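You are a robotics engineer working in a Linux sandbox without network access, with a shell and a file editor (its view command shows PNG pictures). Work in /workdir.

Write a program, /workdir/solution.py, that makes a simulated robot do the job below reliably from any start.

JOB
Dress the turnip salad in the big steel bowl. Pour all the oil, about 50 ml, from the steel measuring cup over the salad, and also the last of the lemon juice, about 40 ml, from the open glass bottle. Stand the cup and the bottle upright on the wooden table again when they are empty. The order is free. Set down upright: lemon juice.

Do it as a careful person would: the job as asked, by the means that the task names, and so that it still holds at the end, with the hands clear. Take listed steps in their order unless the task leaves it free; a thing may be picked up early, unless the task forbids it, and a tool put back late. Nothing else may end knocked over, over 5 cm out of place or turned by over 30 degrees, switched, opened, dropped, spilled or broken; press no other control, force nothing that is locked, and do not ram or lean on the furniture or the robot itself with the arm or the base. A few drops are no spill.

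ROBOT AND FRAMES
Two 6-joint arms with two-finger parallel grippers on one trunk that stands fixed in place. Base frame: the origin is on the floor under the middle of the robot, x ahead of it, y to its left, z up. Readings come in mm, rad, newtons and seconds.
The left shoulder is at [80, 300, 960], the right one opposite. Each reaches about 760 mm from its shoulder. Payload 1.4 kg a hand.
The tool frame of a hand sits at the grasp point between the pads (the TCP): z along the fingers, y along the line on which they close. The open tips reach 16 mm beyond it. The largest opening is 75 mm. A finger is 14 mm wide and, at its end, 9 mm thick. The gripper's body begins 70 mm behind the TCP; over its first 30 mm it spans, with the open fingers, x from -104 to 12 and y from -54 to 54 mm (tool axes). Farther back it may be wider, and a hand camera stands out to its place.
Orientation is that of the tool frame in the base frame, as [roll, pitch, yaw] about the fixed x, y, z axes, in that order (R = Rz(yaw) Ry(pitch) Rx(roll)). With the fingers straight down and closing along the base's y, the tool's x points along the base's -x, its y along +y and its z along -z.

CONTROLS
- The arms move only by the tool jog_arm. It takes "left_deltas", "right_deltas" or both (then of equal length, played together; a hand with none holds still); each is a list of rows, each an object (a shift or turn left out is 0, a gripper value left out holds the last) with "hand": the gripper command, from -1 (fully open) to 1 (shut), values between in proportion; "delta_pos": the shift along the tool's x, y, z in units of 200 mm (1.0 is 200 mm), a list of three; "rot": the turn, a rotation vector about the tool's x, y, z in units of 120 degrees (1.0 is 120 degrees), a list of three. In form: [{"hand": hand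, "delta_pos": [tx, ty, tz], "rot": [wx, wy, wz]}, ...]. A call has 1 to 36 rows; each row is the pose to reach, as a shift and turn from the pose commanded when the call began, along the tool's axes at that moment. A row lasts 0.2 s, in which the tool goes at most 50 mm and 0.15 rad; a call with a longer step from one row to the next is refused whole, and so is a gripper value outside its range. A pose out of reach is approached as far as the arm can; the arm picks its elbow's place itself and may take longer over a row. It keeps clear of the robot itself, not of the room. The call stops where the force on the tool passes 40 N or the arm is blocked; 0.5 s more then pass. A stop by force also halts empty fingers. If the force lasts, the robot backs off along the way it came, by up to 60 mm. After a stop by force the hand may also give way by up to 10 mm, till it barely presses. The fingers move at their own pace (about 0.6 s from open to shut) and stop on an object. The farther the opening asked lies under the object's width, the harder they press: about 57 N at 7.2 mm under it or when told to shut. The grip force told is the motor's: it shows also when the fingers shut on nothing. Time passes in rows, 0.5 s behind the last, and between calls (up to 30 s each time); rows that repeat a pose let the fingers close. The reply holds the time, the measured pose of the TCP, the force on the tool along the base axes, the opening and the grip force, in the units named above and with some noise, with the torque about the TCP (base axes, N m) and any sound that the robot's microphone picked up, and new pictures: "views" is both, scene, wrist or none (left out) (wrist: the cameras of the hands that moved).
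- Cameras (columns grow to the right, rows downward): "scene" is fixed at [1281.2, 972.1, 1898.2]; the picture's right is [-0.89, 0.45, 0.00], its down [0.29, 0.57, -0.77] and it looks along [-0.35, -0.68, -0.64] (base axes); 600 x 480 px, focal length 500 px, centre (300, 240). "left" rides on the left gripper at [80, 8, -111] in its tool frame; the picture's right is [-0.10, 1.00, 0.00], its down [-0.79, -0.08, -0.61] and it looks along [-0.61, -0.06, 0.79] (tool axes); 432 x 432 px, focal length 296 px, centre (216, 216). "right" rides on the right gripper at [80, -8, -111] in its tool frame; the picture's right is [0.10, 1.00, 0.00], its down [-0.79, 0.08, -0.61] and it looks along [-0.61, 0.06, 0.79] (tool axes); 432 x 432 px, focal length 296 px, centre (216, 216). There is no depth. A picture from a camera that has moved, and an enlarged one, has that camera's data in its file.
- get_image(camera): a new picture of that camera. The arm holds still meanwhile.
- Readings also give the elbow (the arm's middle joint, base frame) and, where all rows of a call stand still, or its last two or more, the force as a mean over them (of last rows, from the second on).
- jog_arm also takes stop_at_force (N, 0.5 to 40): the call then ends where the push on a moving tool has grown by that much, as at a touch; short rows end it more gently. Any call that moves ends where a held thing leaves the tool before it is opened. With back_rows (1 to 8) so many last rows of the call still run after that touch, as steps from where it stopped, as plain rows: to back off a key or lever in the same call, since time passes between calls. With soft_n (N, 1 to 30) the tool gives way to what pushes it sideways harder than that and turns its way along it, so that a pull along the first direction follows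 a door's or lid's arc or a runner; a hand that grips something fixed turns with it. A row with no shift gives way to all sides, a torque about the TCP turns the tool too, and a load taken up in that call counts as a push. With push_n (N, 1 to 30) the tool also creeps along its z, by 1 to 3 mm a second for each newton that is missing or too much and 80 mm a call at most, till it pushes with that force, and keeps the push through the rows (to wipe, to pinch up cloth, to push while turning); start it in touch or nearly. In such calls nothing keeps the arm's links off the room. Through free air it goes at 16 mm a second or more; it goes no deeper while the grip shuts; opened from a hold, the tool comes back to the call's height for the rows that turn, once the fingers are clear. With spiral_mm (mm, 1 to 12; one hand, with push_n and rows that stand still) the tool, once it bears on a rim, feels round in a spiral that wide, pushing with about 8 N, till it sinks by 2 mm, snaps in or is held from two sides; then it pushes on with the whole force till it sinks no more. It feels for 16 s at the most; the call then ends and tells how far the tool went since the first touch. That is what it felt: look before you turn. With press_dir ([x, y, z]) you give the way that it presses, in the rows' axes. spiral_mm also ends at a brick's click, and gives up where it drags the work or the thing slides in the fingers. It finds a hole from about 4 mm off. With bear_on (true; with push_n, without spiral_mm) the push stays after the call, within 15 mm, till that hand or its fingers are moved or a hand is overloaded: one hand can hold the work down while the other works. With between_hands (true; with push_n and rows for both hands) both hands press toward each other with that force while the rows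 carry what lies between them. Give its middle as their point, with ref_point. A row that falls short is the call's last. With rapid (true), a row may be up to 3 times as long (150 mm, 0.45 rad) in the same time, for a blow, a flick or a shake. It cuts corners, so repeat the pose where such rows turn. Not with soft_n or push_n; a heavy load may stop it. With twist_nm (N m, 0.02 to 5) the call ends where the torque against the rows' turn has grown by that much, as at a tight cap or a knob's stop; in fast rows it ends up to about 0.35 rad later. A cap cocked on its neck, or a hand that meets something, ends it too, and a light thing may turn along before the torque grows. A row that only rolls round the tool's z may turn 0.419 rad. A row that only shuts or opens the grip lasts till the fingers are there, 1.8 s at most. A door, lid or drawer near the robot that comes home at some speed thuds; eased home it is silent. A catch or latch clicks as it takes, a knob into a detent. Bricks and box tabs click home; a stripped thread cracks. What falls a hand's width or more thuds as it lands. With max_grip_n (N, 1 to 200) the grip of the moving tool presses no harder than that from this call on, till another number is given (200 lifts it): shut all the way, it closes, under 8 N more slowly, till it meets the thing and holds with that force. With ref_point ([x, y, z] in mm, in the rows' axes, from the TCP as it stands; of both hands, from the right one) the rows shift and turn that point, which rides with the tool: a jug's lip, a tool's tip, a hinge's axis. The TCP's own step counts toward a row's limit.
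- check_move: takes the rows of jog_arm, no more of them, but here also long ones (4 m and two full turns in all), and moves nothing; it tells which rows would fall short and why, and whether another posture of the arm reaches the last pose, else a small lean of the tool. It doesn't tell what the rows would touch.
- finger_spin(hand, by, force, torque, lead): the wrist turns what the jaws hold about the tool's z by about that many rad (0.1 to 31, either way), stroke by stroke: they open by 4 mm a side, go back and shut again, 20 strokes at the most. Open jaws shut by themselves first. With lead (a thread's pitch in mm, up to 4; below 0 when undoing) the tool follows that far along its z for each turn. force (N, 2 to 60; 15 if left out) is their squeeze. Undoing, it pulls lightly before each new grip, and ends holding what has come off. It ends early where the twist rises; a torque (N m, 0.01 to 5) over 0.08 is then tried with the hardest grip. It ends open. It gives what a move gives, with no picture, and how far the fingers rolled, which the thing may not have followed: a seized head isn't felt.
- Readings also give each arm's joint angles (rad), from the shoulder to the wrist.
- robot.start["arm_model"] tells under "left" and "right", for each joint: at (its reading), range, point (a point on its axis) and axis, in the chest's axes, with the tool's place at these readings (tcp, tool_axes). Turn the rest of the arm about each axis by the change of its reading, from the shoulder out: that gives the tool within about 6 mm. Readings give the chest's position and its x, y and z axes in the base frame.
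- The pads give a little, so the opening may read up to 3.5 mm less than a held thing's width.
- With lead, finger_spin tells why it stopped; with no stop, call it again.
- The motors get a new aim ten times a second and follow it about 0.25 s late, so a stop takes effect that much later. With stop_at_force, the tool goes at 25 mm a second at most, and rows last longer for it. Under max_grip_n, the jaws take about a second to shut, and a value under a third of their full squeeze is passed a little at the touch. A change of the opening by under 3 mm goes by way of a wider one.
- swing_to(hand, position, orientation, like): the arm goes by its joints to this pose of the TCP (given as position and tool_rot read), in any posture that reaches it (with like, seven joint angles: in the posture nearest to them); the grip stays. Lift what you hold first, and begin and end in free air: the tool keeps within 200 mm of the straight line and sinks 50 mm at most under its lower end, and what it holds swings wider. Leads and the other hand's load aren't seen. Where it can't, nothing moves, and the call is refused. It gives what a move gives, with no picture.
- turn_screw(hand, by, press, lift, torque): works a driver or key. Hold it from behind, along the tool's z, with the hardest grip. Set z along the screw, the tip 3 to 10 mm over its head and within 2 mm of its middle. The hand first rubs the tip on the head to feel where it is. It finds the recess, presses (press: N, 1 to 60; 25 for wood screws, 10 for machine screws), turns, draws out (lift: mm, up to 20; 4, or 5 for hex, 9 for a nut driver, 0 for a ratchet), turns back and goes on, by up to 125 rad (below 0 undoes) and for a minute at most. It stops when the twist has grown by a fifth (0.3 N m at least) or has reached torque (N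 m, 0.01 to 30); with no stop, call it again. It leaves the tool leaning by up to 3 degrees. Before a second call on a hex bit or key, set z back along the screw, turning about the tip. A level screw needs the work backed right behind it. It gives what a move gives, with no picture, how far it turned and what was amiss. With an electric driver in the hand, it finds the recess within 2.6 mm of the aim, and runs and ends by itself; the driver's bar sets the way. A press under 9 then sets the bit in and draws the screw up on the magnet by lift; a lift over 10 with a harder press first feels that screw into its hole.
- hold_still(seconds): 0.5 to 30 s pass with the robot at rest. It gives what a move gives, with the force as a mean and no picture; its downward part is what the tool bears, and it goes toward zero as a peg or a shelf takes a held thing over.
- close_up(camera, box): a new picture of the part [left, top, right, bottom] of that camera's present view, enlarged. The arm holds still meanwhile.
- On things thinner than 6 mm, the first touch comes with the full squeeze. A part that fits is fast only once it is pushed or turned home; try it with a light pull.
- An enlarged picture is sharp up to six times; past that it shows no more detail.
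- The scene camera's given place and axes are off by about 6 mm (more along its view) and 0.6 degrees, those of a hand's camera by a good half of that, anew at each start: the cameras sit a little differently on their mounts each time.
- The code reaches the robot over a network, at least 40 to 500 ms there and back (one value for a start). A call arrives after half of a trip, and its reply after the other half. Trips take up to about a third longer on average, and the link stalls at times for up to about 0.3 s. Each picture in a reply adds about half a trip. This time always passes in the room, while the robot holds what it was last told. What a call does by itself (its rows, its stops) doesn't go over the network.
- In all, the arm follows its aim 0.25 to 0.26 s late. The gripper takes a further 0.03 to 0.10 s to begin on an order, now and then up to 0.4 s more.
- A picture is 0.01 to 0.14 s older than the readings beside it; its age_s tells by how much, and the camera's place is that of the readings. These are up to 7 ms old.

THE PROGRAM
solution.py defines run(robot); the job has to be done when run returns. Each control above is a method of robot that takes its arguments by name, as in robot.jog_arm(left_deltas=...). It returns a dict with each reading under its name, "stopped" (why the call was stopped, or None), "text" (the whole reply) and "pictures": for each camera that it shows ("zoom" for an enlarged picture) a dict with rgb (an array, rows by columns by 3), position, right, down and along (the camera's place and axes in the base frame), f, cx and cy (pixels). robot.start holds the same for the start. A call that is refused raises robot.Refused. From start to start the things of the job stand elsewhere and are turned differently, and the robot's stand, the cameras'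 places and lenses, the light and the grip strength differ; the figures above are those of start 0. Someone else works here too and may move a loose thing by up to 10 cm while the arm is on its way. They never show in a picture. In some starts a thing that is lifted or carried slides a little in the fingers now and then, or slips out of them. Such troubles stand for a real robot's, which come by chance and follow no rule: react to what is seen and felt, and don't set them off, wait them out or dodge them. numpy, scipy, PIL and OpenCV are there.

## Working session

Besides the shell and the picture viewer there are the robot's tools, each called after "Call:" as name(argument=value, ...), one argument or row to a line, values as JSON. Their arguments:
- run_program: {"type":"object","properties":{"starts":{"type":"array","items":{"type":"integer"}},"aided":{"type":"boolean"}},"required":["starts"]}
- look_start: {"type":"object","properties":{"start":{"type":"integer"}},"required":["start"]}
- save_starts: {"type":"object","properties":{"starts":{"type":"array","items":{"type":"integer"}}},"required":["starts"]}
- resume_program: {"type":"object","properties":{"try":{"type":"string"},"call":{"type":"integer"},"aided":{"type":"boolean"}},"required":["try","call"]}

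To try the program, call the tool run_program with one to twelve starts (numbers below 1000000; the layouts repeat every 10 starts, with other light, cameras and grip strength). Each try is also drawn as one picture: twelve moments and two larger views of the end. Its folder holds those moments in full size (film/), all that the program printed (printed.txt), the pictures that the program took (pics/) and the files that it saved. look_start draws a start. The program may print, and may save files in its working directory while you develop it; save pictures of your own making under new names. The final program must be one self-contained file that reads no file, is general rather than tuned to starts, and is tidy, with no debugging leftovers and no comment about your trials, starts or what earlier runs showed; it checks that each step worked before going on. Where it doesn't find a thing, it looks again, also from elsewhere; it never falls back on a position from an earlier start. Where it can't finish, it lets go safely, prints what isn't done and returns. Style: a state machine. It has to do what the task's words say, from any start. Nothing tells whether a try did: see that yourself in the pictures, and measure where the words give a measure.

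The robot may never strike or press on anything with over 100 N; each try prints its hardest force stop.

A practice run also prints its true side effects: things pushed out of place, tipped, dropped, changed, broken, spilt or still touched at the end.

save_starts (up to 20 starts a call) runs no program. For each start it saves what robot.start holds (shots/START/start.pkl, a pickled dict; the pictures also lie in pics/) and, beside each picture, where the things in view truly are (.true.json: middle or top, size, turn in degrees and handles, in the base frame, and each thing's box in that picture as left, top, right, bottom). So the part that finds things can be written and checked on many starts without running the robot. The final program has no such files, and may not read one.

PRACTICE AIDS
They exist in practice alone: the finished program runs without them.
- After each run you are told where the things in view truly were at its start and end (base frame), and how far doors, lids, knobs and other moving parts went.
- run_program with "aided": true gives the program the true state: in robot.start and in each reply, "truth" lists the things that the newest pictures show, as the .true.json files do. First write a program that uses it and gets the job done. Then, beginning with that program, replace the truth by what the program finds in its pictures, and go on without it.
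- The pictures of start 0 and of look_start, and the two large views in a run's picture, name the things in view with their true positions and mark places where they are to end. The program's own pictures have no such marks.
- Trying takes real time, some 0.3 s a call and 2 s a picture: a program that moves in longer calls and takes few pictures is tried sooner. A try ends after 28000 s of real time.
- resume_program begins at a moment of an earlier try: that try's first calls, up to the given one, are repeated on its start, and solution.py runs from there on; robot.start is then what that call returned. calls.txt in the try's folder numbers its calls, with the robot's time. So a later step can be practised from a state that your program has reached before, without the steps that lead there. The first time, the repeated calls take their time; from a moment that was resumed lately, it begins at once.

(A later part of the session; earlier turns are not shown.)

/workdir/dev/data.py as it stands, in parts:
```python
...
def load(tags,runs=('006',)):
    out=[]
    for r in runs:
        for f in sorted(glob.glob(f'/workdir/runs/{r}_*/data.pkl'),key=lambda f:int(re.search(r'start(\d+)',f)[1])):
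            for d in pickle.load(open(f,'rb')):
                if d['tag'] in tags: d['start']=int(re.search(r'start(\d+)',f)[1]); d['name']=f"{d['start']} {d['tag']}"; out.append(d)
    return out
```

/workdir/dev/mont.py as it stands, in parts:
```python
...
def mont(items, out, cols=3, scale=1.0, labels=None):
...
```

```bash
cd /workdir/dev; cat p2_plan.py
```

```text
# ---------------------------------------------------------------- planning

JOINT_ROOM = 0.07
RIM_GAP = 25.0
LIFT = 35.0


@dataclass
class Grasp:
    """The tool's pose in the standing vessel's frame, and the vessel's pose in the tool frame once it is held."""
    tool: tuple
    hold: tuple
    approach: np.ndarray    # from the grasp to where the last straight stretch begins, in the vessel's frame


@dataclass
class Pour:
    carry: tuple            # from the lifted vessel to above the bowl
    tip: tuple              # from there to the full tilt


def loaded_balls(arm, path, vessel, hold):
    centres, radii = arm.balls(path, vessel.held_width)
    load = place(compose(path, hold), vessel.balls[:, :3])
    return np.concatenate([centres, load], -2), np.r_[radii, vessel.balls[:, 3]]


def cup_grasps():
    """Pinches across the handle, leaning along it and, where reach demands it, a little askew."""
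    flip, lean, roll, skew = grid([0, np.pi], rad(np.arange(10, 61, 5)), rad(np.arange(-20, 21, 5)),
                                  rad(np.arange(-32, 33, 8)))
    straight = turn('z', flip) @ turn('x', roll) @ turn('y', np.pi - lean)
    R = turn('z', skew) @ straight
    spot = np.array([CUP.radius + 30, 0, HANDLE_HEIGHT])
    hold = invert((spot + 6 * straight[..., 2], straight))
    cost = (np.abs(roll) / rad(5)) ** 1.5 + (np.abs(skew) / rad(10)) ** 1.5 + np.abs(lean - rad(50)) / rad(8)
    return (spot + 6 * R[..., 2], R), hold, np.tile(45 * UP, (len(cost), 1)), cost


def bottle_grasps():
    """Grasps round the body from all sides, with the fingers sloping down a little."""
    heading, pitch = grid(rad(np.arange(-180, 180, 6)), rad([60, 65, 70]))
    R = turn('z', heading) @ turn('y', np.pi - pitch)
    ahead = turn('z', heading)[..., 0]
    tool = (88 * UP + 3 * ahead, R)
    return tool, invert(tool), -65 * ahead + 8 * UP, np.abs(pitch - rad(65)) / rad(10)


def rate_grasps(arm, table, vessel, tool, approach):
    """A cost for each grasp's tight spots; infinite where it is out of reach or would touch something."""
    stand = table.standing[vessel]
    at = compose(stand, tool)
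    back = approach @ stand[1].T
    room, gap, own_gap, low = np.inf, np.inf, np.inf, np.inf
    for offset in (0 * back, back / 2, back, LIFT * UP + 0 * back):
        pose = shifted(at, offset)
        centres, radii = arm.balls(pose, OPEN_WIDTH)
        room = np.minimum(room, arm.joints(pose)[1])
        gap = np.minimum(gap, table.clearance(centres, radii, skip=vessel))
        own_gap = np.minimum(own_gap, (vessel_distance(vessel, stand, centres) - radii)[..., 14:].min(-1))
        beyond = centres[..., 6:, 0] + radii[6:] > stand[0][0] + 60
        floor = table.height + np.where(beyond, CLUTTER_HEIGHT - 5, 20)
        low = np.minimum(low, (centres[..., 6:, 2] - radii[6:] - floor).min(-1))
    cost = (np.maximum(0.3 - room, 0) * 8 + np.maximum(40 - gap, 0) / 6 + np.maximum(20 - own_gap, 0) / 8
            + np.maximum(10 - low, 0) / 10 + np.abs(arm.joints(at)[0][..., 4]) * (3 if vessel is BOTTLE else 0.5))
    return np.where((room > JOINT_ROOM) & (gap > 8) & (own_gap > 6) & (low > 0), cost, np.inf)


def plan_grasp(arm, table, vessel):
    """The best grasp from which the vessel can also be emptied, or None."""
    tool, hold, approach, cost = cup_grasps() if vessel is CUP else bottle_grasps()
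    cost = cost + rate_grasps(arm, table, vessel, tool, approach)
    for _ in range(12):
        i = np.argmin(cost)
        if not np.isfinite(cost[i]):
            break
        grasp = Grasp(pick(tool, i), pick(hold, i), approach[i])
        lifted = shifted(compose(table.standing[vessel], grasp.tool), LIFT * UP)
        if plan_pour(arm, table, vessel, grasp.hold, lifted):
            return grasp
        cost[angle_between(hold[1], hold[1][i]) < rad(7.5)] = np.inf
    return None


def pouring_poses(arm, table, vessel, hold, wrist, nearer):
    """Tool poses with the given wrist angles (pitch, yaw, roll) that put the vessel's lip over the bowl,
    nearer to the arm than its middle by so much, and as low as the bowl's rim and the table allow. Returns the poses and the lip's places."""
    M = turn('y', wrist[..., 0]) @ turn('x', wrist[..., 1]) @ turn('z', wrist[..., 2])
    axis = (M @ hold[1])[..., 2]
    downhill = axis * axis[..., 2:] - UP
    downhill = downhill / np.maximum(np.linalg.norm(downhill, axis=-1, keepdims=True), 0.6)
    reach = M @ hold[0] + vessel.height * axis + vessel.mouth_radius * downhill
    # Until the flow may start, the lip can stay back toward the shoulder, which saves reach.
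    early = vessel.flow_tilt - np.arccos(np.clip(axis[..., 2:], -1, 1))
    to = table.bowl[:2] - arm.base[:2]
    ahead = turn('z', np.arctan2(to[1], to[0]))
    back = np.maximum(np.interp(early, rad([-25, 0, 8, 25]), [0, 55, 75, 130]), nearer)
    to = to - back * unit(to) - vessel.throw * rotate(ahead, axis)[..., :2]
    aside = (M @ WRIST_TO_TCP + reach)[..., 1]
    swing = turn('z', np.arctan2(to[..., 1], to[..., 0]) - np.arcsin(np.clip(aside / np.linalg.norm(to, axis=-1), -1, 1)))
    rim = table.height + BOWL_HEIGHT + RIM_GAP
    lip = np.concatenate([arm.base[:2] + to, np.full_like(early, rim)], -1)
    pose = lip - rotate(swing, reach), swing @ M
    centres, radii = loaded_balls(arm, pose, vessel, hold)
    outside = np.linalg.norm(centres[..., :2] - table.bowl[:2], axis=-1) - BOWL_RADIUS - radii
    floor = np.maximum(rim - 1.5 * np.maximum(outside - 25, 0), table.height + CLUTTER_HEIGHT + 20)
    rise = np.maximum((floor + radii - centres[..., 2]).max(-1), 0)[..., None] * UP
    return shifted(pose, rise), lip + rise


def rate_pouring(arm, table, vessel, hold, pose, lip):
    """A cost for each pouring pose; infinite where it is out of reach, touches something or wets the hand."""
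    room = arm.joints(pose)[1]
    gap = table.clearance(*loaded_balls(arm, pose, vessel, hold), skip=vessel)
    R = pose[1] @ hold[1]
    flowing = tilt_of(R) > vessel.flow_tilt
    centres, radii = arm.balls(pose, vessel.held_width)
    offset = centres - lip[..., None, :]
    offset[..., 2] = np.maximum(offset[..., 2], 0)
    dry = np.where(flowing, (np.linalg.norm(offset, axis=-1) - radii).min(-1), np.inf)
    over_handle = flowing & (vessel is CUP) & (-R[..., 2, 0] > 0.5 * np.hypot(R[..., 2, 0], R[..., 2, 1]))
    drop = np.where(flowing, lip[..., 2] - table.height - BOWL_HEIGHT, 0)
    cost = drop / 25 + np.maximum(0.25 - room, 0) * 10 + np.maximum(50 - dry, 0) / 8
    return np.where((room > JOINT_ROOM) & (gap > 15) & (dry > 25) & ~over_handle, cost, np.inf)


def plan_carry(arm, table, vessel, hold, start, end):
    """A clear way for the held vessel between a place just above the table and a place above the bowl."""
    first, last = compose(start, hold), compose(end, hold)
    inward = unit((arm.base - first[0]) * [1, 1, 0])
    away = unit((first[0] - table.bowl) * [1, 1, 0])
    rise = max(last[0][2] - first[0][2], 0)
    spin = Rotation.from_matrix(first[1].T @ last[1]).as_rotvec()
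    best, best_cost = None, np.inf
    for turned, pull, push, extra in zip(*grid([0, 0.5, 1], [0, 60, 120], [0, 50], [0, 20])):
        via = (first[0] + (rise + extra) * UP + pull * inward + push * away,
               first[1] @ Rotation.from_rotvec(turned * spin).as_matrix())
        steps = [shifted(first, 0.4 * rise * UP)] if turned == 0 else []
        path = compose(through(first, *steps, via, last), invert(hold))
        centres, radii = loaded_balls(arm, path, vessel, hold)
        room, gap = arm.joints(path)[1].min(), table.clearance(centres, radii, skip=vessel).min()
        start_gap = table.clearance(*loaded_balls(arm, start, vessel, hold), skip=vessel)
        if room > JOINT_ROOM - 0.03 and gap > min(15, start_gap - 3) and table.headroom(centres, radii).min() > 15:
            cost = len(path[0]) / 20 + max(0.2 - room, 0) * 15 + max(30 - gap, 0) / 5
            if cost < best_cost:
                best, best_cost = path, cost
    return best


def plan_pour(arm, table, vessel, hold, start):
    """How to bring the held vessel from the tool pose start over the bowl and tip it empty, or None."""
    wrist = np.stack(grid(rad(np.arange(30, 181, 7.5)), rad(np.arange(-70, 71, 10)), rad(np.linspace(-110, 110, 23))), -1)
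    tilt = tilt_of(turn('y', wrist[:, 0]) @ turn('x', wrist[:, 1]) @ turn('z', wrist[:, 2]) @ hold[1])
    level = wrist[tilt < vessel.safe_tilt]
    emptied = wrist[(tilt > vessel.empty_tilt) & (tilt < vessel.empty_tilt + rad(8))]
    if not len(level) or not len(emptied):
        return None
    for nearer in (10.0, 35.0):
        def rated(angles):
            pose, lip = pouring_poses(arm, table, vessel, hold, angles, nearer)
            return pose, rate_pouring(arm, table, vessel, hold, pose, lip)

        pose, cost = rated(level)
        cost = cost + angle_between(pose[1], start[1]) + 2 * tilt_of(pose[1] @ hold[1])
        starts = [i for i in np.argsort(cost)[:120:3] if np.isfinite(cost[i])]
        end_cost = rated(emptied)[1]
        ends = [i for i in np.argsort(end_cost)[:120:4] if np.isfinite(end_cost[i])]
        if not starts or not ends:
            continue
        a, b = grid(starts, ends)
        sweep = emptied[b] - level[a]
        pose, step_cost = rated(level[a, None] + np.linspace(0, 1, 10)[:, None] * sweep[:, None])
        steady = (np.diff(tilt_of(pose[1] @ hold[1]), axis=1)[:, 2:] > rad(2)).all(1)
        total = np.where(steady, step_cost.mean(1) + step_cost.max(1) / 2 + cost[a] + np.linalg.norm(sweep, axis=1), np.inf)
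        for _ in range(8):
            i = np.argmin(total)
            if not np.isfinite(total[i]):
                break
            tip = rated(level[a[i]] + np.linspace(0, 1, 60)[:, None] * sweep[i])[0]
            tip[0][:, 2] = ndimage.uniform_filter1d(ndimage.maximum_filter1d(tip[0][:, 2], 5), 5, mode='nearest')
            carry = plan_carry(arm, table, vessel, hold, start, pick(tip, 0))
            if carry is not None and arm.joints(tip)[1].min() > JOINT_ROOM - 0.03:
                return Pour(carry, tip)
            total[a == a[i]] = np.inf
    return None


def plan_travel(arm, table, start, end, opening):
    """A clear way for the empty hand, or None."""
    def tightness(path):
        centres, radii = arm.balls(path, opening)
        return np.minimum(table.clearance(centres, radii), table.headroom(centres, radii))

    need = min(25, tightness(start) - 3, tightness(end) - 3)
    raised = [np.array([0, -lean, -fold, lean + fold, 0, 0]) for lean, fold in ((0.25, 0), (0.3, 0.25), (0.6, 0))]
    qa, qb = arm.joints(start)[0], arm.joints(end)[0]
    vias = [[]] + [[q + lift] for lift in raised for q in (qb, qa, (qa + qb) / 2)] + [[qa + lift, qb + lift] for lift in raised]
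    for via in vias:
        poses = [start] + [arm.pose(np.clip(q, JOINT_LOW + 0.12, JOINT_HIGH - 0.12)) for q in via] + [end]
        path = join(*[arm.swing_path(a, b) for a, b in zip(poses, poses[1:])])
        if tightness(path).min() > need:
            return path
    return None


def best_look(arm, table, poses, points, gap, cost=0.0):
    """Of the poses, the one from which the hand camera shows the points best, keeping the gap to everything."""
    local = place(invert(compose(poses, arm.camera)), points)
    centres, radii = arm.balls(poses, OPEN_WIDTH)
    room, clear = arm.joints(poses)[1], table.clearance(centres, radii)
    # The hand's true aim is off by some degrees, so the points should stay in view with the camera nodding.
    seen = np.mean([arm.in_view(local @ turn('x', nod)).mean(-1) for nod in rad([-6, 0, 6])], axis=0)
    cost = cost + 12 * (1 - seen) + np.linalg.norm(local, axis=-1).mean(-1) / 100 + np.maximum(0.2 - room, 0) * 8
    usable = (room > JOINT_ROOM) & (clear > gap) & (table.headroom(centres, radii) > 35) & (seen > 0.5)
    return pick(poses, np.argmin(np.where(usable, cost, np.inf))) if usable.any() else None


def plan_overview(arm, table, points, aside=0.0):
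    """A pose high over everything from which to look at the points, turned by aside from the straight way."""
    middle = points.mean(0)
    distance, slope, veer = grid(np.arange(200, 481, 35), rad(np.arange(20, 71, 5)), rad(np.arange(-30, 31, 15)))
    heading = turn('z', np.arctan2(*(middle - arm.base)[1::-1]) + aside + veer)
    eye = middle - distance[:, None] * (heading @ turn('y', slope))[..., 0]
    R = heading @ turn('y', np.pi / 2 + slope + rad(19))
    poses = eye - R @ arm.camera[0], R
    high = table.headroom(*arm.balls(poses, OPEN_WIDTH)) > BOTTLE.height + 20
    if not high.any():
        return None
    return best_look(arm, table, pick(poses, high), points, 30, (np.abs(veer) - 2 * slope)[high])


def plan_close_look(arm, table, at, points):
    """A pose near the grasp, and turned like it, from which to measure the vessel."""
    back, up = grid(np.arange(-60, 161, 15), np.arange(0, 121, 10))
    facing = unit((at[1] @ arm.camera[1])[:, 2] * [1, 1, 0])
    shift = up[:, None] * UP - back[:, None] * facing
    poses = at[0] + shift, np.tile(at[1], (len(up), 1, 1))
    return best_look(arm, table, poses, points, 25, np.linalg.norm(shift, axis=1) / 100)
```

```bash
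cd /workdir/dev; cat p4_arm.py; cat spy.py; cat data.py; cat mont.py; cat collect.py
```

```text
# ---------------------------------------------------------------- driving an arm

ROW_SECONDS, MAX_ROWS = 0.2, 36
MAX_GIVE = 0.2


class Arm(ArmModel):
    """One arm of the robot. Its joints give under load, so it tells apart the pose that is wanted (goal),
    the pose that was commanded to get there (aim) and the pose that is read (measured)."""

    def __init__(self, robot, side):
        super().__init__(side)
        self.robot = robot
        self.read(robot.start)
        self.aim = self.goal = self.measured

    def read(self, reply):
        self.measured = (np.array(reply[self.side + '_position'], float),
                         Rotation.from_euler('xyz', reply[self.side + '_tool_rot']).as_matrix())
        self.opening = reply[self.side + '_gripper_width']

    def give(self, pose):
        """By how much each joint's command lies beyond the pose."""
        return np.clip(self.joints(self.aim)[0] - self.joints(pose)[0], -MAX_GIVE, MAX_GIVE)

    def jog(self, rows, hand=None):
        """Send one call with the given poses as its rows; tells whether it ran to its end."""
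        poses = [self.aim] + [pick(rows, i) for i in range(len(rows[0]))]
        rows = join(*[line(a, b, 48.0, 0.145) for a, b in zip(poses, poses[1:])])
        shift, spin = compose(invert(self.aim), rows)
        spin = Rotation.from_matrix(spin).as_rotvec()
        deltas = [{'delta_pos': (s / 200).tolist(), 'rot': (w / rad(120)).tolist()} for s, w in zip(shift, spin)]
        if hand is not None:
            deltas = [dict(row, hand=hand) for row in deltas]
        reply = self.robot.jog_arm(**{self.side + '_deltas': deltas})
        self.read(reply)
        self.aim = pick(rows, -1)
        if reply['stopped'] or any(key.startswith(self.side + ' hand out of reach') for key in reply):
            self.aim = self.goal = self.measured
            return False
        return True

    def follow(self, path, speed=160.0, spin=0.55, rows_per_call=MAX_ROWS - 6, adapt=True):
        """Go smoothly along the path; speed (mm/s) and spin (rad/s) may also be given for each of its poses.
        With adapt, each call makes up for the give that the joints showed at the end of the last one."""
        p, R = np.vstack([self.goal[0], path[0]]), np.concatenate([self.goal[1][None], path[1]])
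        seconds = np.maximum(np.linalg.norm(np.diff(p, axis=0), axis=1) / speed, angle_between(R[:-1], R[1:]) / spin)
        clock = np.r_[0, np.cumsum(seconds + 1e-6)]
        calls = int(np.ceil(clock[-1] / (ROW_SECONDS * (rows_per_call - 2))))
        n = int(np.ceil(clock[-1] / calls / ROW_SECONDS)) + 2
        pace = np.minimum(np.minimum(np.arange(1, n + 1), np.arange(n, 0, -1)) / 3, 1)
        for call in range(calls):
            index = np.interp((call + np.cumsum(pace) / pace.sum()) / calls * clock[-1], clock, np.arange(len(clock)))
            i = np.minimum(index.astype(int), len(p) - 2)
            f = (index - i)[:, None]
            step = Rotation.from_matrix(np.swapaxes(R[i], 1, 2) @ R[i + 1]).as_rotvec()
            rows = p[i] + f * (p[i + 1] - p[i]), R[i] @ Rotation.from_rotvec(f * step).as_matrix()
            give = self.give(self.goal)
            if adapt:
                give = give + np.minimum(np.arange(1, n + 1) / min(n, 5), 1)[:, None] * (self.give(self.measured) - give)
            q = np.clip(self.joints(rows)[0] + give, JOINT_LOW + 0.015, JOINT_HIGH - 0.015)
            q[:, 2] = np.maximum(q[:, 2], FOREARM_BEND + 0.1)
            if not self.jog(self.pose(q)):
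                return False
            self.goal = pick(rows, -1)
        return True

    def go(self, pose, **options):
        return self.follow(line(self.goal, pose), **options)

    def miss(self):
        return np.linalg.norm(self.goal[0] - self.measured[0])

    def settle(self, within=1.5):
        """Take out what sag and friction leave between the tool and its goal."""
        for _ in range(4):
            if self.miss() < within or not self.go(self.goal):
                break
        return self.miss() < within + 5

    def grip(self, shut):
        self.jog(pick(line(self.aim, self.aim), [0] * 4), hand=1.0 if shut else -1.0)

import pickle
np.set_printoptions(precision=1,suppress=True,linewidth=200)
class Spy:
    def __init__(s,robot): s.r=robot; s.start=robot.start; s.Refused=robot.Refused; s.log=[('start',{},robot.start)]; s.truth={t['name']:t for t in robot.start.get('truth',[])}
    def __getattr__(s,name):
        def f(**kw):
            r=getattr(s.r,name)(**kw); s.log.append((name,kw,r))
            if r.get('pictures'): s.truth.update({t['name']:t for t in r.get('truth',[])})
            extra=[l for l in r['text'].split('\n') if not l.startswith(('left_','right_','chest','clock','left joints','right joints'))]
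            if name=='jog_arm' and (extra or r['stopped']): print('   !!',len(s.log)-1,r['stopped'],extra)
            return r
        return f
def table_from_truth(T):
    c=T['measuring cup']; Rc=turn('z',rad(c['yaw'])); pc=np.array(c['centre'])-43.5*Rc[:,0]; pc[2]=890
    pb=np.array(T['lemon juice bottle']['centre']); pb[2]=890
    bw=np.array(T['steel salad bowl']['centre']); bw[2]=890
    return Table(bw,{CUP:(pc,Rc),BOTTLE:(pb,np.eye(3))})
def proj(c,P):
    d=np.asarray(P,float)-c['position']; z=d@c['along']
    return np.stack([c['cx']+c['f']*(d@c['right'])/z,c['cy']+c['f']*(d@c['down'])/z],-1)
import pickle,glob,sys,re
sys.path.insert(0,'/workdir/dev')
from mont import mont
def load(tags,runs=('006',)):
    out=[]
    for r in runs:
        for f in sorted(glob.glob(f'/workdir/runs/{r}_*/data.pkl'),key=lambda f:int(re.search(r'start(\d+)',f)[1])):
            for d in pickle.load(open(f,'rb')):
                if d['tag'] in tags: d['start']=int(re.search(r'start(\d+)',f)[1]); d['name']=f"{d['start']} {d['tag']}"; out.append(d)
    return out
import sys, numpy as np
from PIL import Image, ImageDraw
def mont(items, out, cols=3, scale=1.0, labels=None):
    ims=[(Image.open(i).convert('RGB') if isinstance(i,str) else Image.fromarray(i)) for i in items]
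    ims=[i.resize((int(i.width*scale),int(i.height*scale)),Image.LANCZOS) if scale!=1 else i for i in ims]
    w=max(i.width for i in ims); h=max(i.height for i in ims); rows=(len(ims)+cols-1)//cols
    M=Image.new('RGB',(w*cols,h*rows)); d=ImageDraw.Draw(M)
    for k,i in enumerate(ims):
        M.paste(i,((k%cols)*w,(k//cols)*h))
        l=labels[k] if labels else (items[k].split('/')[-1] if isinstance(items[k],str) else '')
        d.text(((k%cols)*w+3,(k//cols)*h+3),str(l),fill=(255,0,255))
    M.save(out)
if __name__=='__main__':
    mont(sys.argv[4:],sys.argv[1],int(sys.argv[2]),float(sys.argv[3]))
def run(robot):
    robot=Spy(robot); sc=robot.start['pictures']['scene']; data=[]
    def keep(tag,r,cam,arm=None):
        t=table_from_truth(robot.truth)
        data.append(dict(tag=tag,pic=r['pictures'][cam],side=arm and arm.side,tool=arm and arm.measured,bowl=t.bowl,cup=t.standing[CUP],bottle=t.standing[BOTTLE],truth=r['truth']))
        return r['pictures'][cam]
    def zoom(tag,name,c,P,arm=None,least=40):
        u=proj(c,P); H,W=c['rgb'].shape[:2]; m=(u.min(0)+u.max(0))/2; h=max((np.ptp(u,axis=0)/[W/H,1]).max()/2,least); h=min(h,H/2); hw=h*W/H
        m=np.clip(m,[hw,h],[W-hw,H-h])
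        return keep(tag,robot.close_up(camera=name,box=[int(m[0]-hw),int(m[1]-h),int(m[0]+hw),int(m[1]+h)]),'zoom',arm)
    arms={s:Arm(robot,s) for s in ('left','right')}
    table=table_from_truth(robot.truth); keep('scene',robot.start,'scene')
    box=lambda x,y,z:np.stack(grid(x,y,z),-1)
    zoom('tileL','scene',sc,box([380,760],[80,540],[890,950]))
    zoom('tileR','scene',sc,box([380,760],[-560,-80],[890,1080]))
    zoom('sbowl','scene',sc,table.bowl+circle(165,110,12))
    zoom('scup','scene',sc,table.standing[CUP][0]+circle(140,40,12))
    zoom('sbottle','scene',sc,table.standing[BOTTLE][0]+box([-40,40],[-40,40],[-30,220]))
    for a in arms.values():
        up=a.aimed(a.goal[0]+[-10,0,105],rad(5))
        a.follow(join(line(a.goal,up),a.swing_path(up,a.rest())))
    for v,arm in ((CUP,arms['left']),(BOTTLE,arms['right'])):
        def look(tag,pose):
            global table
            if pose is None: print(tag,'no pose'); return
            t=table_from_truth(robot.truth)
            path=plan_travel(arm,t,arm.goal,pose,75)
            if path is None: print(tag,'no path'); return
            arm.follow(path); c=keep(tag,robot.get_image(camera=arm.side),arm.side,arm)
            t2=table_from_truth(robot.truth)
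            d=np.r_[t2.bowl-t.bowl,t2.standing[CUP][0]-t.standing[CUP][0],t2.standing[BOTTLE][0]-t.standing[BOTTLE][0]]
            if np.abs(d).max()>3: print(tag,'MOVED',d)
            return c
        table=table_from_truth(robot.truth)
        look('hbowl',plan_overview(arm,table,table.bowl+circle(122,126,16)))
        zoom('sbowl2','scene',sc,table.bowl+circle(230,110,12))
        def pts():
            t=table_from_truth(robot.truth)
            return place(t.standing[v],np.r_[circle(39,52,10),[[70,0,50],[100,0,50],[126,0,50]]] if v is CUP else np.r_[circle(30,0,6),circle(17,165,6)])
        c=look('over'+v.name[0],plan_overview(arm,table,pts()))
        if c and v is BOTTLE: zoom('overbz',arm.side,c,table_from_truth(robot.truth).standing[v][0]+circle(50,165,8),arm)
        table=table_from_truth(robot.truth)
        g=plan_grasp(arm,table,v)
        if g is None: print('no grasp'); continue
        stand=table.standing[v]; at=compose(stand,g.tool); pre=shifted(at,stand[1]@g.approach)
        c=look('close'+v.name[0],plan_close_look(arm,table,at,pts()))
        if c and v is BOTTLE: zoom('closebz',arm.side,c,stand[0]+circle(45,165,8),arm)
        if np.linalg.norm(table_from_truth(robot.truth).standing[v][0]-stand[0])<3:
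            c=look('pre'+v.name[0],pre)
            if c and v is BOTTLE: zoom('prebz',arm.side,c,stand[0]+circle(35,165,8),arm)
        arm.follow(plan_travel(arm,table_from_truth(robot.truth),arm.goal,arm.rest(),75))
    pickle.dump(data,open('data.pkl','wb'))
```

```bash
cd /workdir/dev; cat aided1.py; cat t_plan.py; cat t_rand.py; cat show.py; python -c "
import json;print(json.dumps(json.load(open('/workdir/shots/0/pics/000_scene.true.json')))[:3500])"; ls /workdir/shots/0/pics /workdir/runs
```

```text
import pickle
np.set_printoptions(precision=1,suppress=True,linewidth=200)
class Spy:
    def __init__(s,robot): s.r=robot; s.start=robot.start; s.Refused=robot.Refused; s.log=[('start',{},robot.start)]; s.truth={t['name']:t for t in robot.start.get('truth',[])}
    def __getattr__(s,name):
        def f(**kw):
            r=getattr(s.r,name)(**kw); s.log.append((name,kw,r))
            if r.get('pictures'): s.truth.update({t['name']:t for t in r.get('truth',[])})
            extra=[l for l in r['text'].split('\n') if not l.startswith(('left_','right_','chest','clock','left joints','right joints'))]
            if name=='jog_arm' and (extra or r['stopped']): print('   !!',len(s.log)-1,r['stopped'],extra)
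            return r
        return f
def table_from_truth(T):
    c=T['measuring cup']; Rc=turn('z',rad(c['yaw'])); pc=np.array(c['centre'])-43.5*Rc[:,0]; pc[2]=890
    pb=np.array(T['lemon juice bottle']['centre']); pb[2]=890
    bw=np.array(T['steel salad bowl']['centre']); bw[2]=890
    return Table(bw,{CUP:(pc,Rc),BOTTLE:(pb,np.eye(3))})
def proj(c,P):
    d=np.asarray(P,float)-c['position']; z=d@c['along']
    return np.array([c['cx']+c['f']*(d@c['right'])/z,c['cy']+c['f']*(d@c['down'])/z])
def run(robot):
    robot=Spy(robot); sc=robot.start['pictures']['scene']
    def snap(tag,arm,v,hold,h=55,wrist=False):
        o=compose(arm.measured,hold); P=o[0]+o[1][:,2]*v.height/2
        u,w=proj(sc,P); u=np.clip(u,h*1.25,600-h*1.25); w=np.clip(w,h,480-h)
        robot.close_up(camera='scene',box=[int(u-h*1.25),int(w-h),int(u+h*1.25),int(w+h)])
        if wrist: robot.get_image(camera=arm.side)
        t=robot.truth['measuring cup' if v is CUP else 'lemon juice bottle']
        mid=place(o,np.array([[43.5,0,26]] if v is CUP else [[0,0,94]]))[0]
        r=[x for x in robot.log if x[0]=='jog_arm'][-1][2]
        print(len(robot.log)-1,tag,'t',r['clock'],'lag',arm.measured[0]-arm.aim[0],'w',arm.opening,'F',r[arm.side+'_contact_force'],'tilt read %.0f true %s'%(np.degrees(tilt_of(o[1])),t['tilt']),'true-read',np.array(t['centre'])-mid,{k:x for k,x in t.items() if k not in('name','centre','size','tilt','foot_top_z','handles','box')})
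    arms={s:Arm(robot,s) for s in ('left','right')}
    table=table_from_truth(robot.truth)
    for a in arms.values():
        up=a.aimed(a.aim[0]+[-10,0,105],rad(5))
        a.follow(join(line(a.aim,up),a.swing_path(up,a.rest())))
    for v,arm in ((CUP,arms['left']),(BOTTLE,arms['right'])):
        robot.get_image(camera='scene'); table=table_from_truth(robot.truth)
        g=plan_grasp(arm,table,v); stand=table.standing[v]
        at=compose(stand,g.tool); pre=shifted(at,stand[1]@g.approach)
        arm.follow(plan_travel(arm,table,arm.aim,pre,75),hand=1-2*grasp_opening(v)/75)
        arm.settle(pre); robot.get_image(camera=arm.side)
        print('moved?',table_from_truth(robot.truth).standing[v][0]-stand[0])
        arm.follow(line(arm.aim,arm.corrected(at)),speed=60); arm.settle(at)
        snap('at',arm,v,g.hold,wrist=True)
        arm.grip(0); snap('shut',arm,v,g.hold,wrist=True)
        home=arm.aim
        arm.move_by(LIFT*UP,speed=60); snap('lift',arm,v,g.hold)
        table=Table(table_from_truth(robot.truth).bowl,table.standing)
        p=plan_pour(arm,table,v,g.hold,shifted(at,LIFT*UP))
        arm.follow(p.carry,speed=100,spin=0.5); snap('carried',arm,v,g.hold)
        print('bowl moved?',table_from_truth(robot.truth).bowl-table.bowl)
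        tl=np.degrees(tilt_of(p.tip[1]@g.hold[1])); k0=0
        for th in ((45,60,80,100,200) if v is CUP else (75,95,105,118,200)):
            k=min(np.searchsorted(np.maximum.accumulate(tl),th)+1,len(tl))
            arm.follow(pick(p.tip,slice(k0,k)),speed=80,spin=0.35); k0=k; snap('tip',arm,v,g.hold)
        robot.hold_still(seconds=v.drain_seconds); snap('drained',arm,v,g.hold)
        arm.follow(pick(p.tip,slice(None,None,-1)),speed=120,spin=0.6); snap('back',arm,v,g.hold)
        arm.follow(join(pick(p.carry,slice(None,None,-1)),line(pick(p.carry,0),shifted(home,20*UP))),speed=120); snap('over',arm,v,g.hold)
        arm.follow(line(arm.aim,shifted(home,-4*UP)),speed=30); snap('down',arm,v,g.hold)
        arm.grip(grasp_opening(v)); snap('open',arm,v,g.hold)
        arm.move_by(stand[1]@g.approach,speed=80); snap('away',arm,v,g.hold,wrist=True)
        arm.follow(plan_travel(arm,table,arm.aim,arm.rest(),75))
    pickle.dump(robot.log,open('log.pkl','wb'))
import sys,json,time
exec(open('/workdir/dev/p1_model.py').read()+open('/workdir/dev/p2_plan.py').read())
np.set_printoptions(precision=0,suppress=True,linewidth=200)
def table_from_truth(th):
    T={t['name']:t for t in th}
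    c=T['measuring cup']; Rc=turn('z',rad(c['yaw'])); pc=np.array(c['centre'])-43.5*Rc[:,0]; pc[2]=890
    pb=np.array(T['lemon juice bottle']['centre']); pb[2]=890
    bw=np.array(T['steel salad bowl']['centre']); bw[2]=890
    return Table(bw,{CUP:(pc,Rc),BOTTLE:(pb,np.eye(3))})
def report(table,v,arm,tag=''):
    t=time.time(); g=plan_grasp(arm,table,v)
    if g is None: print(tag,v.name,'NO GRASP',table.standing[v][0],np.degrees(np.arctan2(table.standing[v][1][1,0],table.standing[v][1][0,0])),table.bowl); return False
    at=compose(table.standing[v],g.tool); p=plan_pour(arm,table,v,g.hold,shifted(at,LIFT*UP))
    q=arm.joints(p.tip)[0]; W=lambda q:np.degrees(np.r_[q[1:4].sum(),q[4:]])
    o=compose(p.tip,g.hold); tl=np.degrees(tilt_of(o[1])); lipz=place(o,circle(v.mouth_radius,v.height,24))[...,2].min(-1)-1016
    print(tag,v.name[:6],'grasp',W(arm.joints(at)[0]),'eps',np.degrees(at[1][2,1]).round(),'skew',np.degrees(angle_between(g.tool[1],g.hold[1].T)).round(),'gap',table.clearance(*arm.balls(at,75),skip=v).round(),'room %.2f'%arm.joints(at)[1],'| pour',W(q[0]),W(q[-1]),'tilt',tl[[0,-1]],'lip',lipz[tl>np.degrees(v.flow_tilt)][::9],'room %.2f %.2f'%(arm.joints(p.carry)[1].min(),arm.joints(p.tip)[1].min()),len(p.carry[0]),'%.1fs'%(time.time()-t))
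    return True
if __name__=='__main__':
    for v,side in ((CUP,'left'),(BOTTLE,'right')):
        for s in range(10):
            report(table_from_truth(json.load(open(f'/workdir/shots/{s}/pics/000_scene.true.json'))['things']),v,ArmModel(side),s)
exec(open('/workdir/dev/t_plan.py').read().split("if __name__")[0])
import io,contextlib
rs=np.random.RandomState(int(sys.argv[1])); N=int(sys.argv[2]); bad={'c':0,'b':0}
for n in range(N):
    while True:
        bw=np.array([rs.uniform(490,630),rs.uniform(-125,0),890]); Rc=turn('z',rad(rs.uniform(-130,80) if n%4 else rs.uniform(-180,180)))
        pc=np.array([rs.uniform(450,645),rs.uniform(180,400),890])-43.5*Rc[:,0]; pb=np.array([rs.uniform(460,590),rs.uniform(-445,-180),890])
        if np.linalg.norm(pb-bw)>180 and np.linalg.norm(pc+126*Rc[:,0]-bw)>165 and np.linalg.norm(pc-bw)>200: break
    t=Table(bw,{CUP:(pc,Rc),BOTTLE:(pb,np.eye(3))})
    for v,side in ((CUP,'left'),(BOTTLE,'right')):
        f=io.StringIO()
        with contextlib.redirect_stdout(f): ok=report(t,v,ArmModel(side),n)
        if not ok: print(f.getvalue(),end=''); bad[v.name[0] if v is BOTTLE else 'c']+=1
print(bad,N)
import sys,pickle,glob
sys.path.insert(0,'/workdir/dev')
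from mont import mont
run=sys.argv[1]; log=pickle.load(open(glob.glob(f'/workdir/runs/{run}*/log.pkl')[0],'rb'))
cols=int(sys.argv[2]); sc=float(sys.argv[3]); ims=[];lab=[]
sel=sys.argv[4:]
idx=[]
for s in sel:
    if '-' in s: a,b=s.split('-'); idx+=range(int(a),min(int(b)+1,len(log)))
    else: idx.append(int(s))
for i in idx:
    for k,p in log[i][2].get('pictures',{}).items(): ims.append(p['rgb']); lab.append(f'{i} {k}')
mont(ims,'/workdir/v/a.png',cols,sc,lab)
{"time_s": 0.0, "things": [{"name": "measuring cup", "centre": [642.0, 225.0, 916.0], "size": [165.0, 78.0, 52.0], "yaw": -31.0, "tilt": 0, "foot_top_z": [890.0, 942.0], "handles": [[684.0, 200.0, 940.0]], "box": [355, 280, 417, 313]}, {"name": "steel salad bowl", "centre": [582.0, -75.0, 953.0], "size": [244.0, 242.0, 126.0], "yaw": 85.0, "tilt": 0, "foot_top_z": [890.0, 1016.0], "box": [308, 181, 389, 249]}, {"name": "prep table", "top": [946.0, 58.0, 890.0], "size": [1160.0, 910.0], "yaw": 90.0}, {"name": "lemon juice bottle", "centre": [578.0, -412.0, 984.0], "size": [60.0, 60.0, 188.0], "yaw": -101.0, "tilt": 0, "foot_top_z": [890.0, 1078.0], "box": [291, 136, 308, 187]}, {"name": "small glass prep bowl", "centre": [753.0, 370.0, 913.0], "size": [91.0, 87.0, 47.0], "yaw": 90.0, "tilt": 0, "foot_top_z": [890.0, 937.0], "box": [362, 329, 400, 365]}, {"name": "lemon juice bottle cap", "centre": [770.0, -330.0, 901.0], "size": [31.0, 31.0, 22.0], "yaw": 90.0, "tilt": 0, "foot_top_z": [890.0, 912.0], "box": [255, 201, 265, 211]}, {"name": "small glass prep bowl", "centre": [764.0, 473.0, 913.0], "size": [91.0, 87.0, 47.0], "yaw": 130.0, "tilt": 0, "foot_top_z": [890.0, 937.0], "box": [382, 361, 423, 401]}, {"name": "measuring tablespoon", "centre": [832.0, 163.0, 900.0], "size": [154.0, 46.0, 22.0], "yaw": 38.0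, "tilt": 0, "foot_top_z": [889.0, 911.0], "handles": [[856.0, 182.0, 901.0]], "box": [298, 287, 328, 330]}]}
/workdir/runs:
002_start1
003_start0
004_start19
005_start9
006_start0
006_start1
006_start10
006_start11
006_start12
006_start2
006_start3
006_start4
006_start5
006_start6
006_start7
006_start8

/workdir/shots/0/pics:
000_left.json
000_left.png
000_left.true.json
000_right.json
000_right.png
000_right.true.json
000_scene.json
000_scene.png
000_scene.true.json
```

```bash
cd /workdir/dev; python -c "
from data import *
D=load(['scene'])
mont([d['pic']['rgb'] for d in D],'/workdir/v/a.png',3,0.9,[d['name'] for d in D])
"
```

```text
(no output)
```

View /workdir/v/a.png

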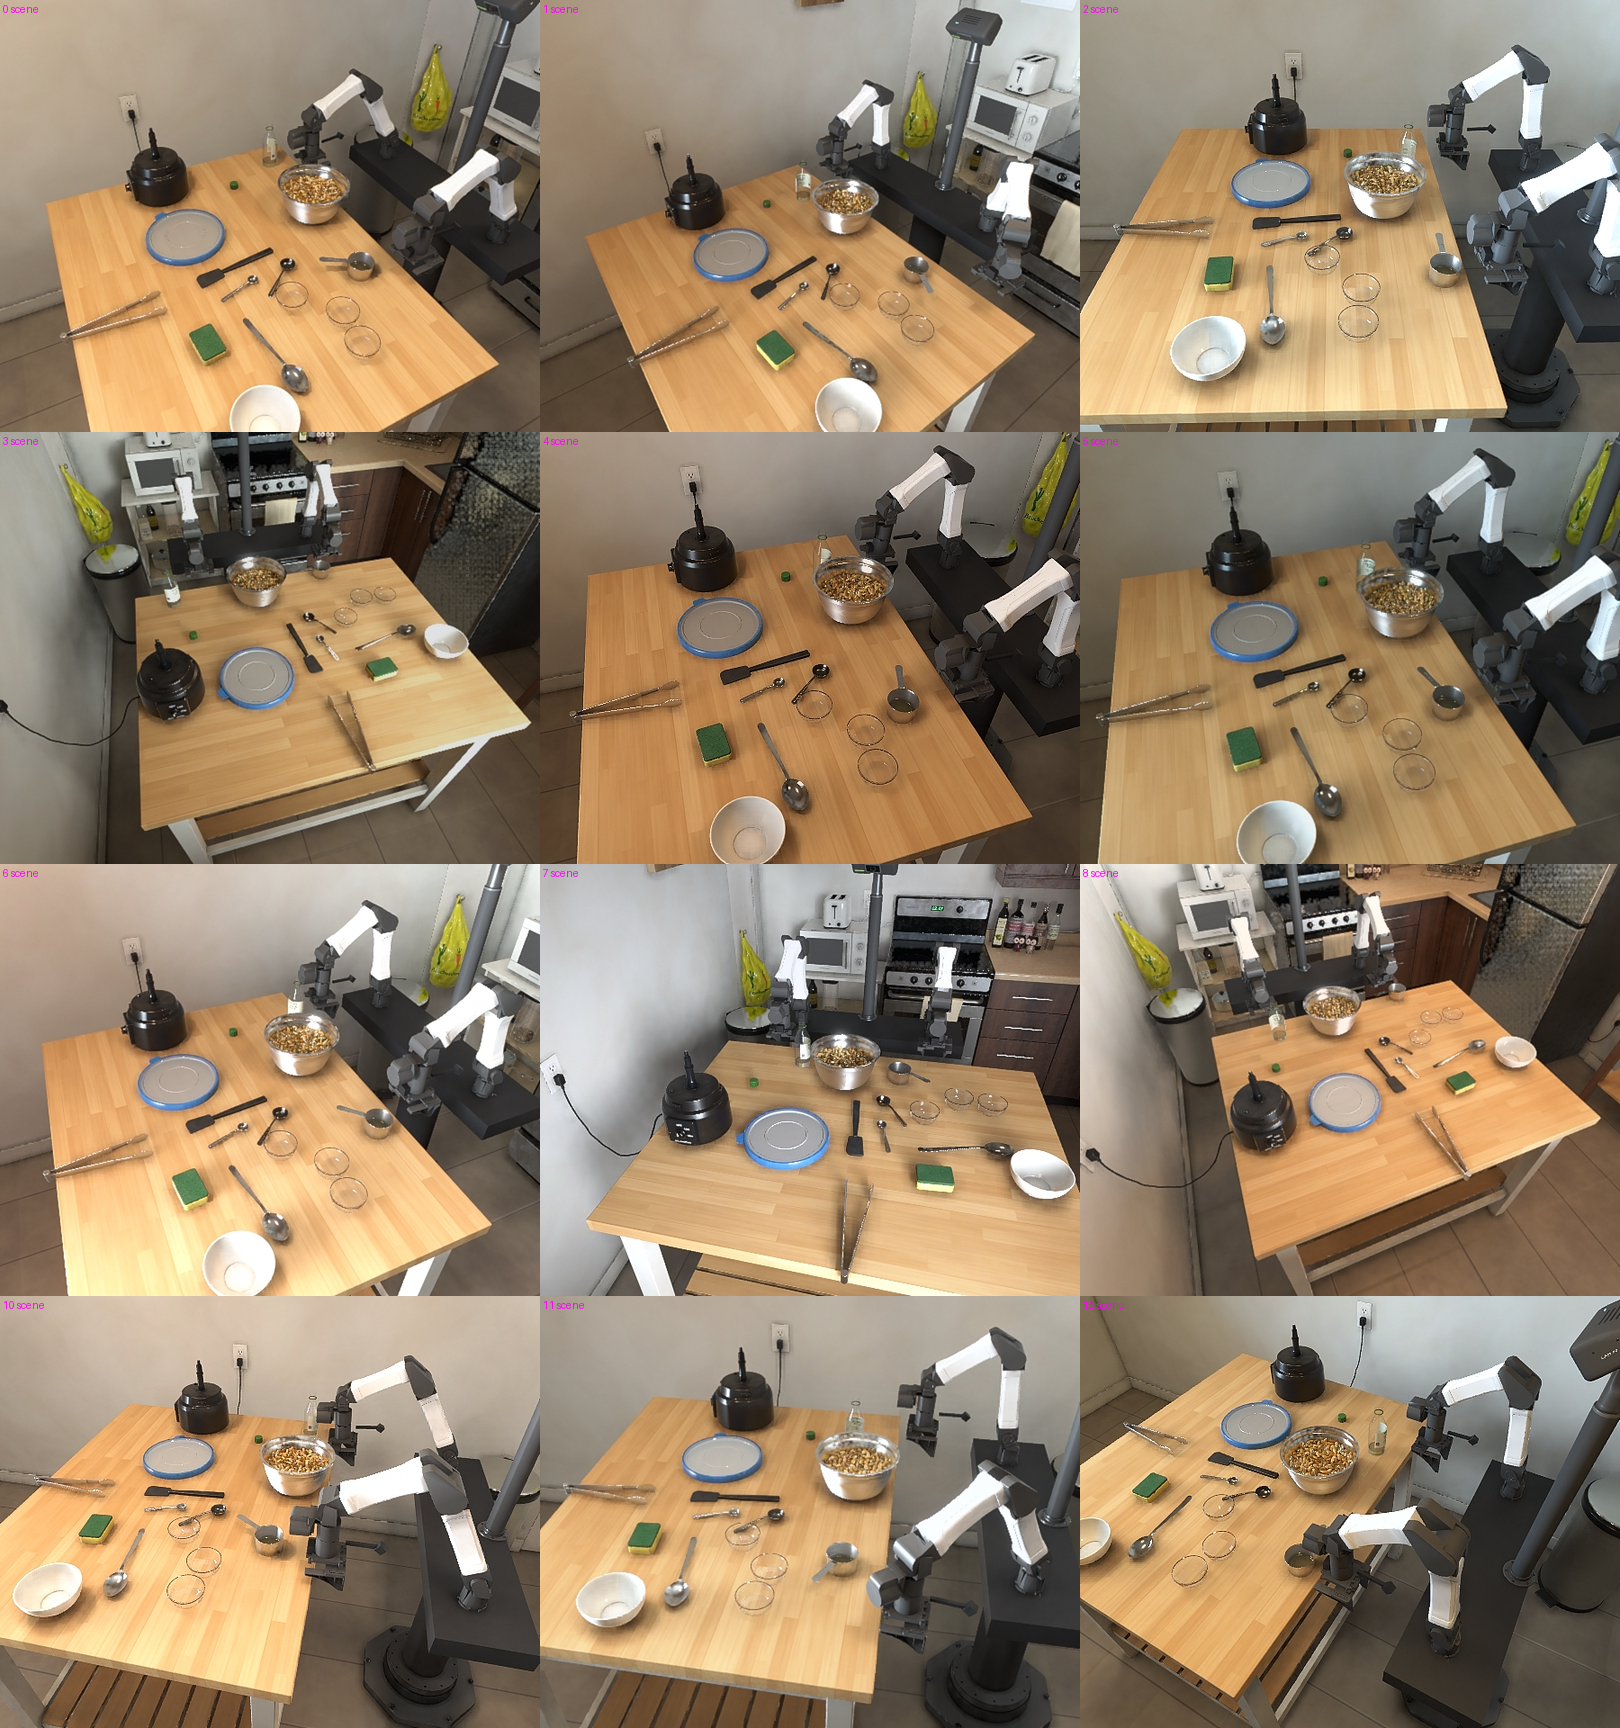

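```bash
cd /workdir/dev; python -c "
from data import *
D=load(['overm','closem'])
mont([d['pic']['rgb'] for d in D],'/workdir/v/a.png',6,0.75,[d['name'] for d in D])
D=load(['closeb','closebz'])
mont([d['pic']['rgb'] for d in D],'/workdir/v/b.png',6,0.75,[d['name'] for d in D])
"
```

```text
(no output)
```

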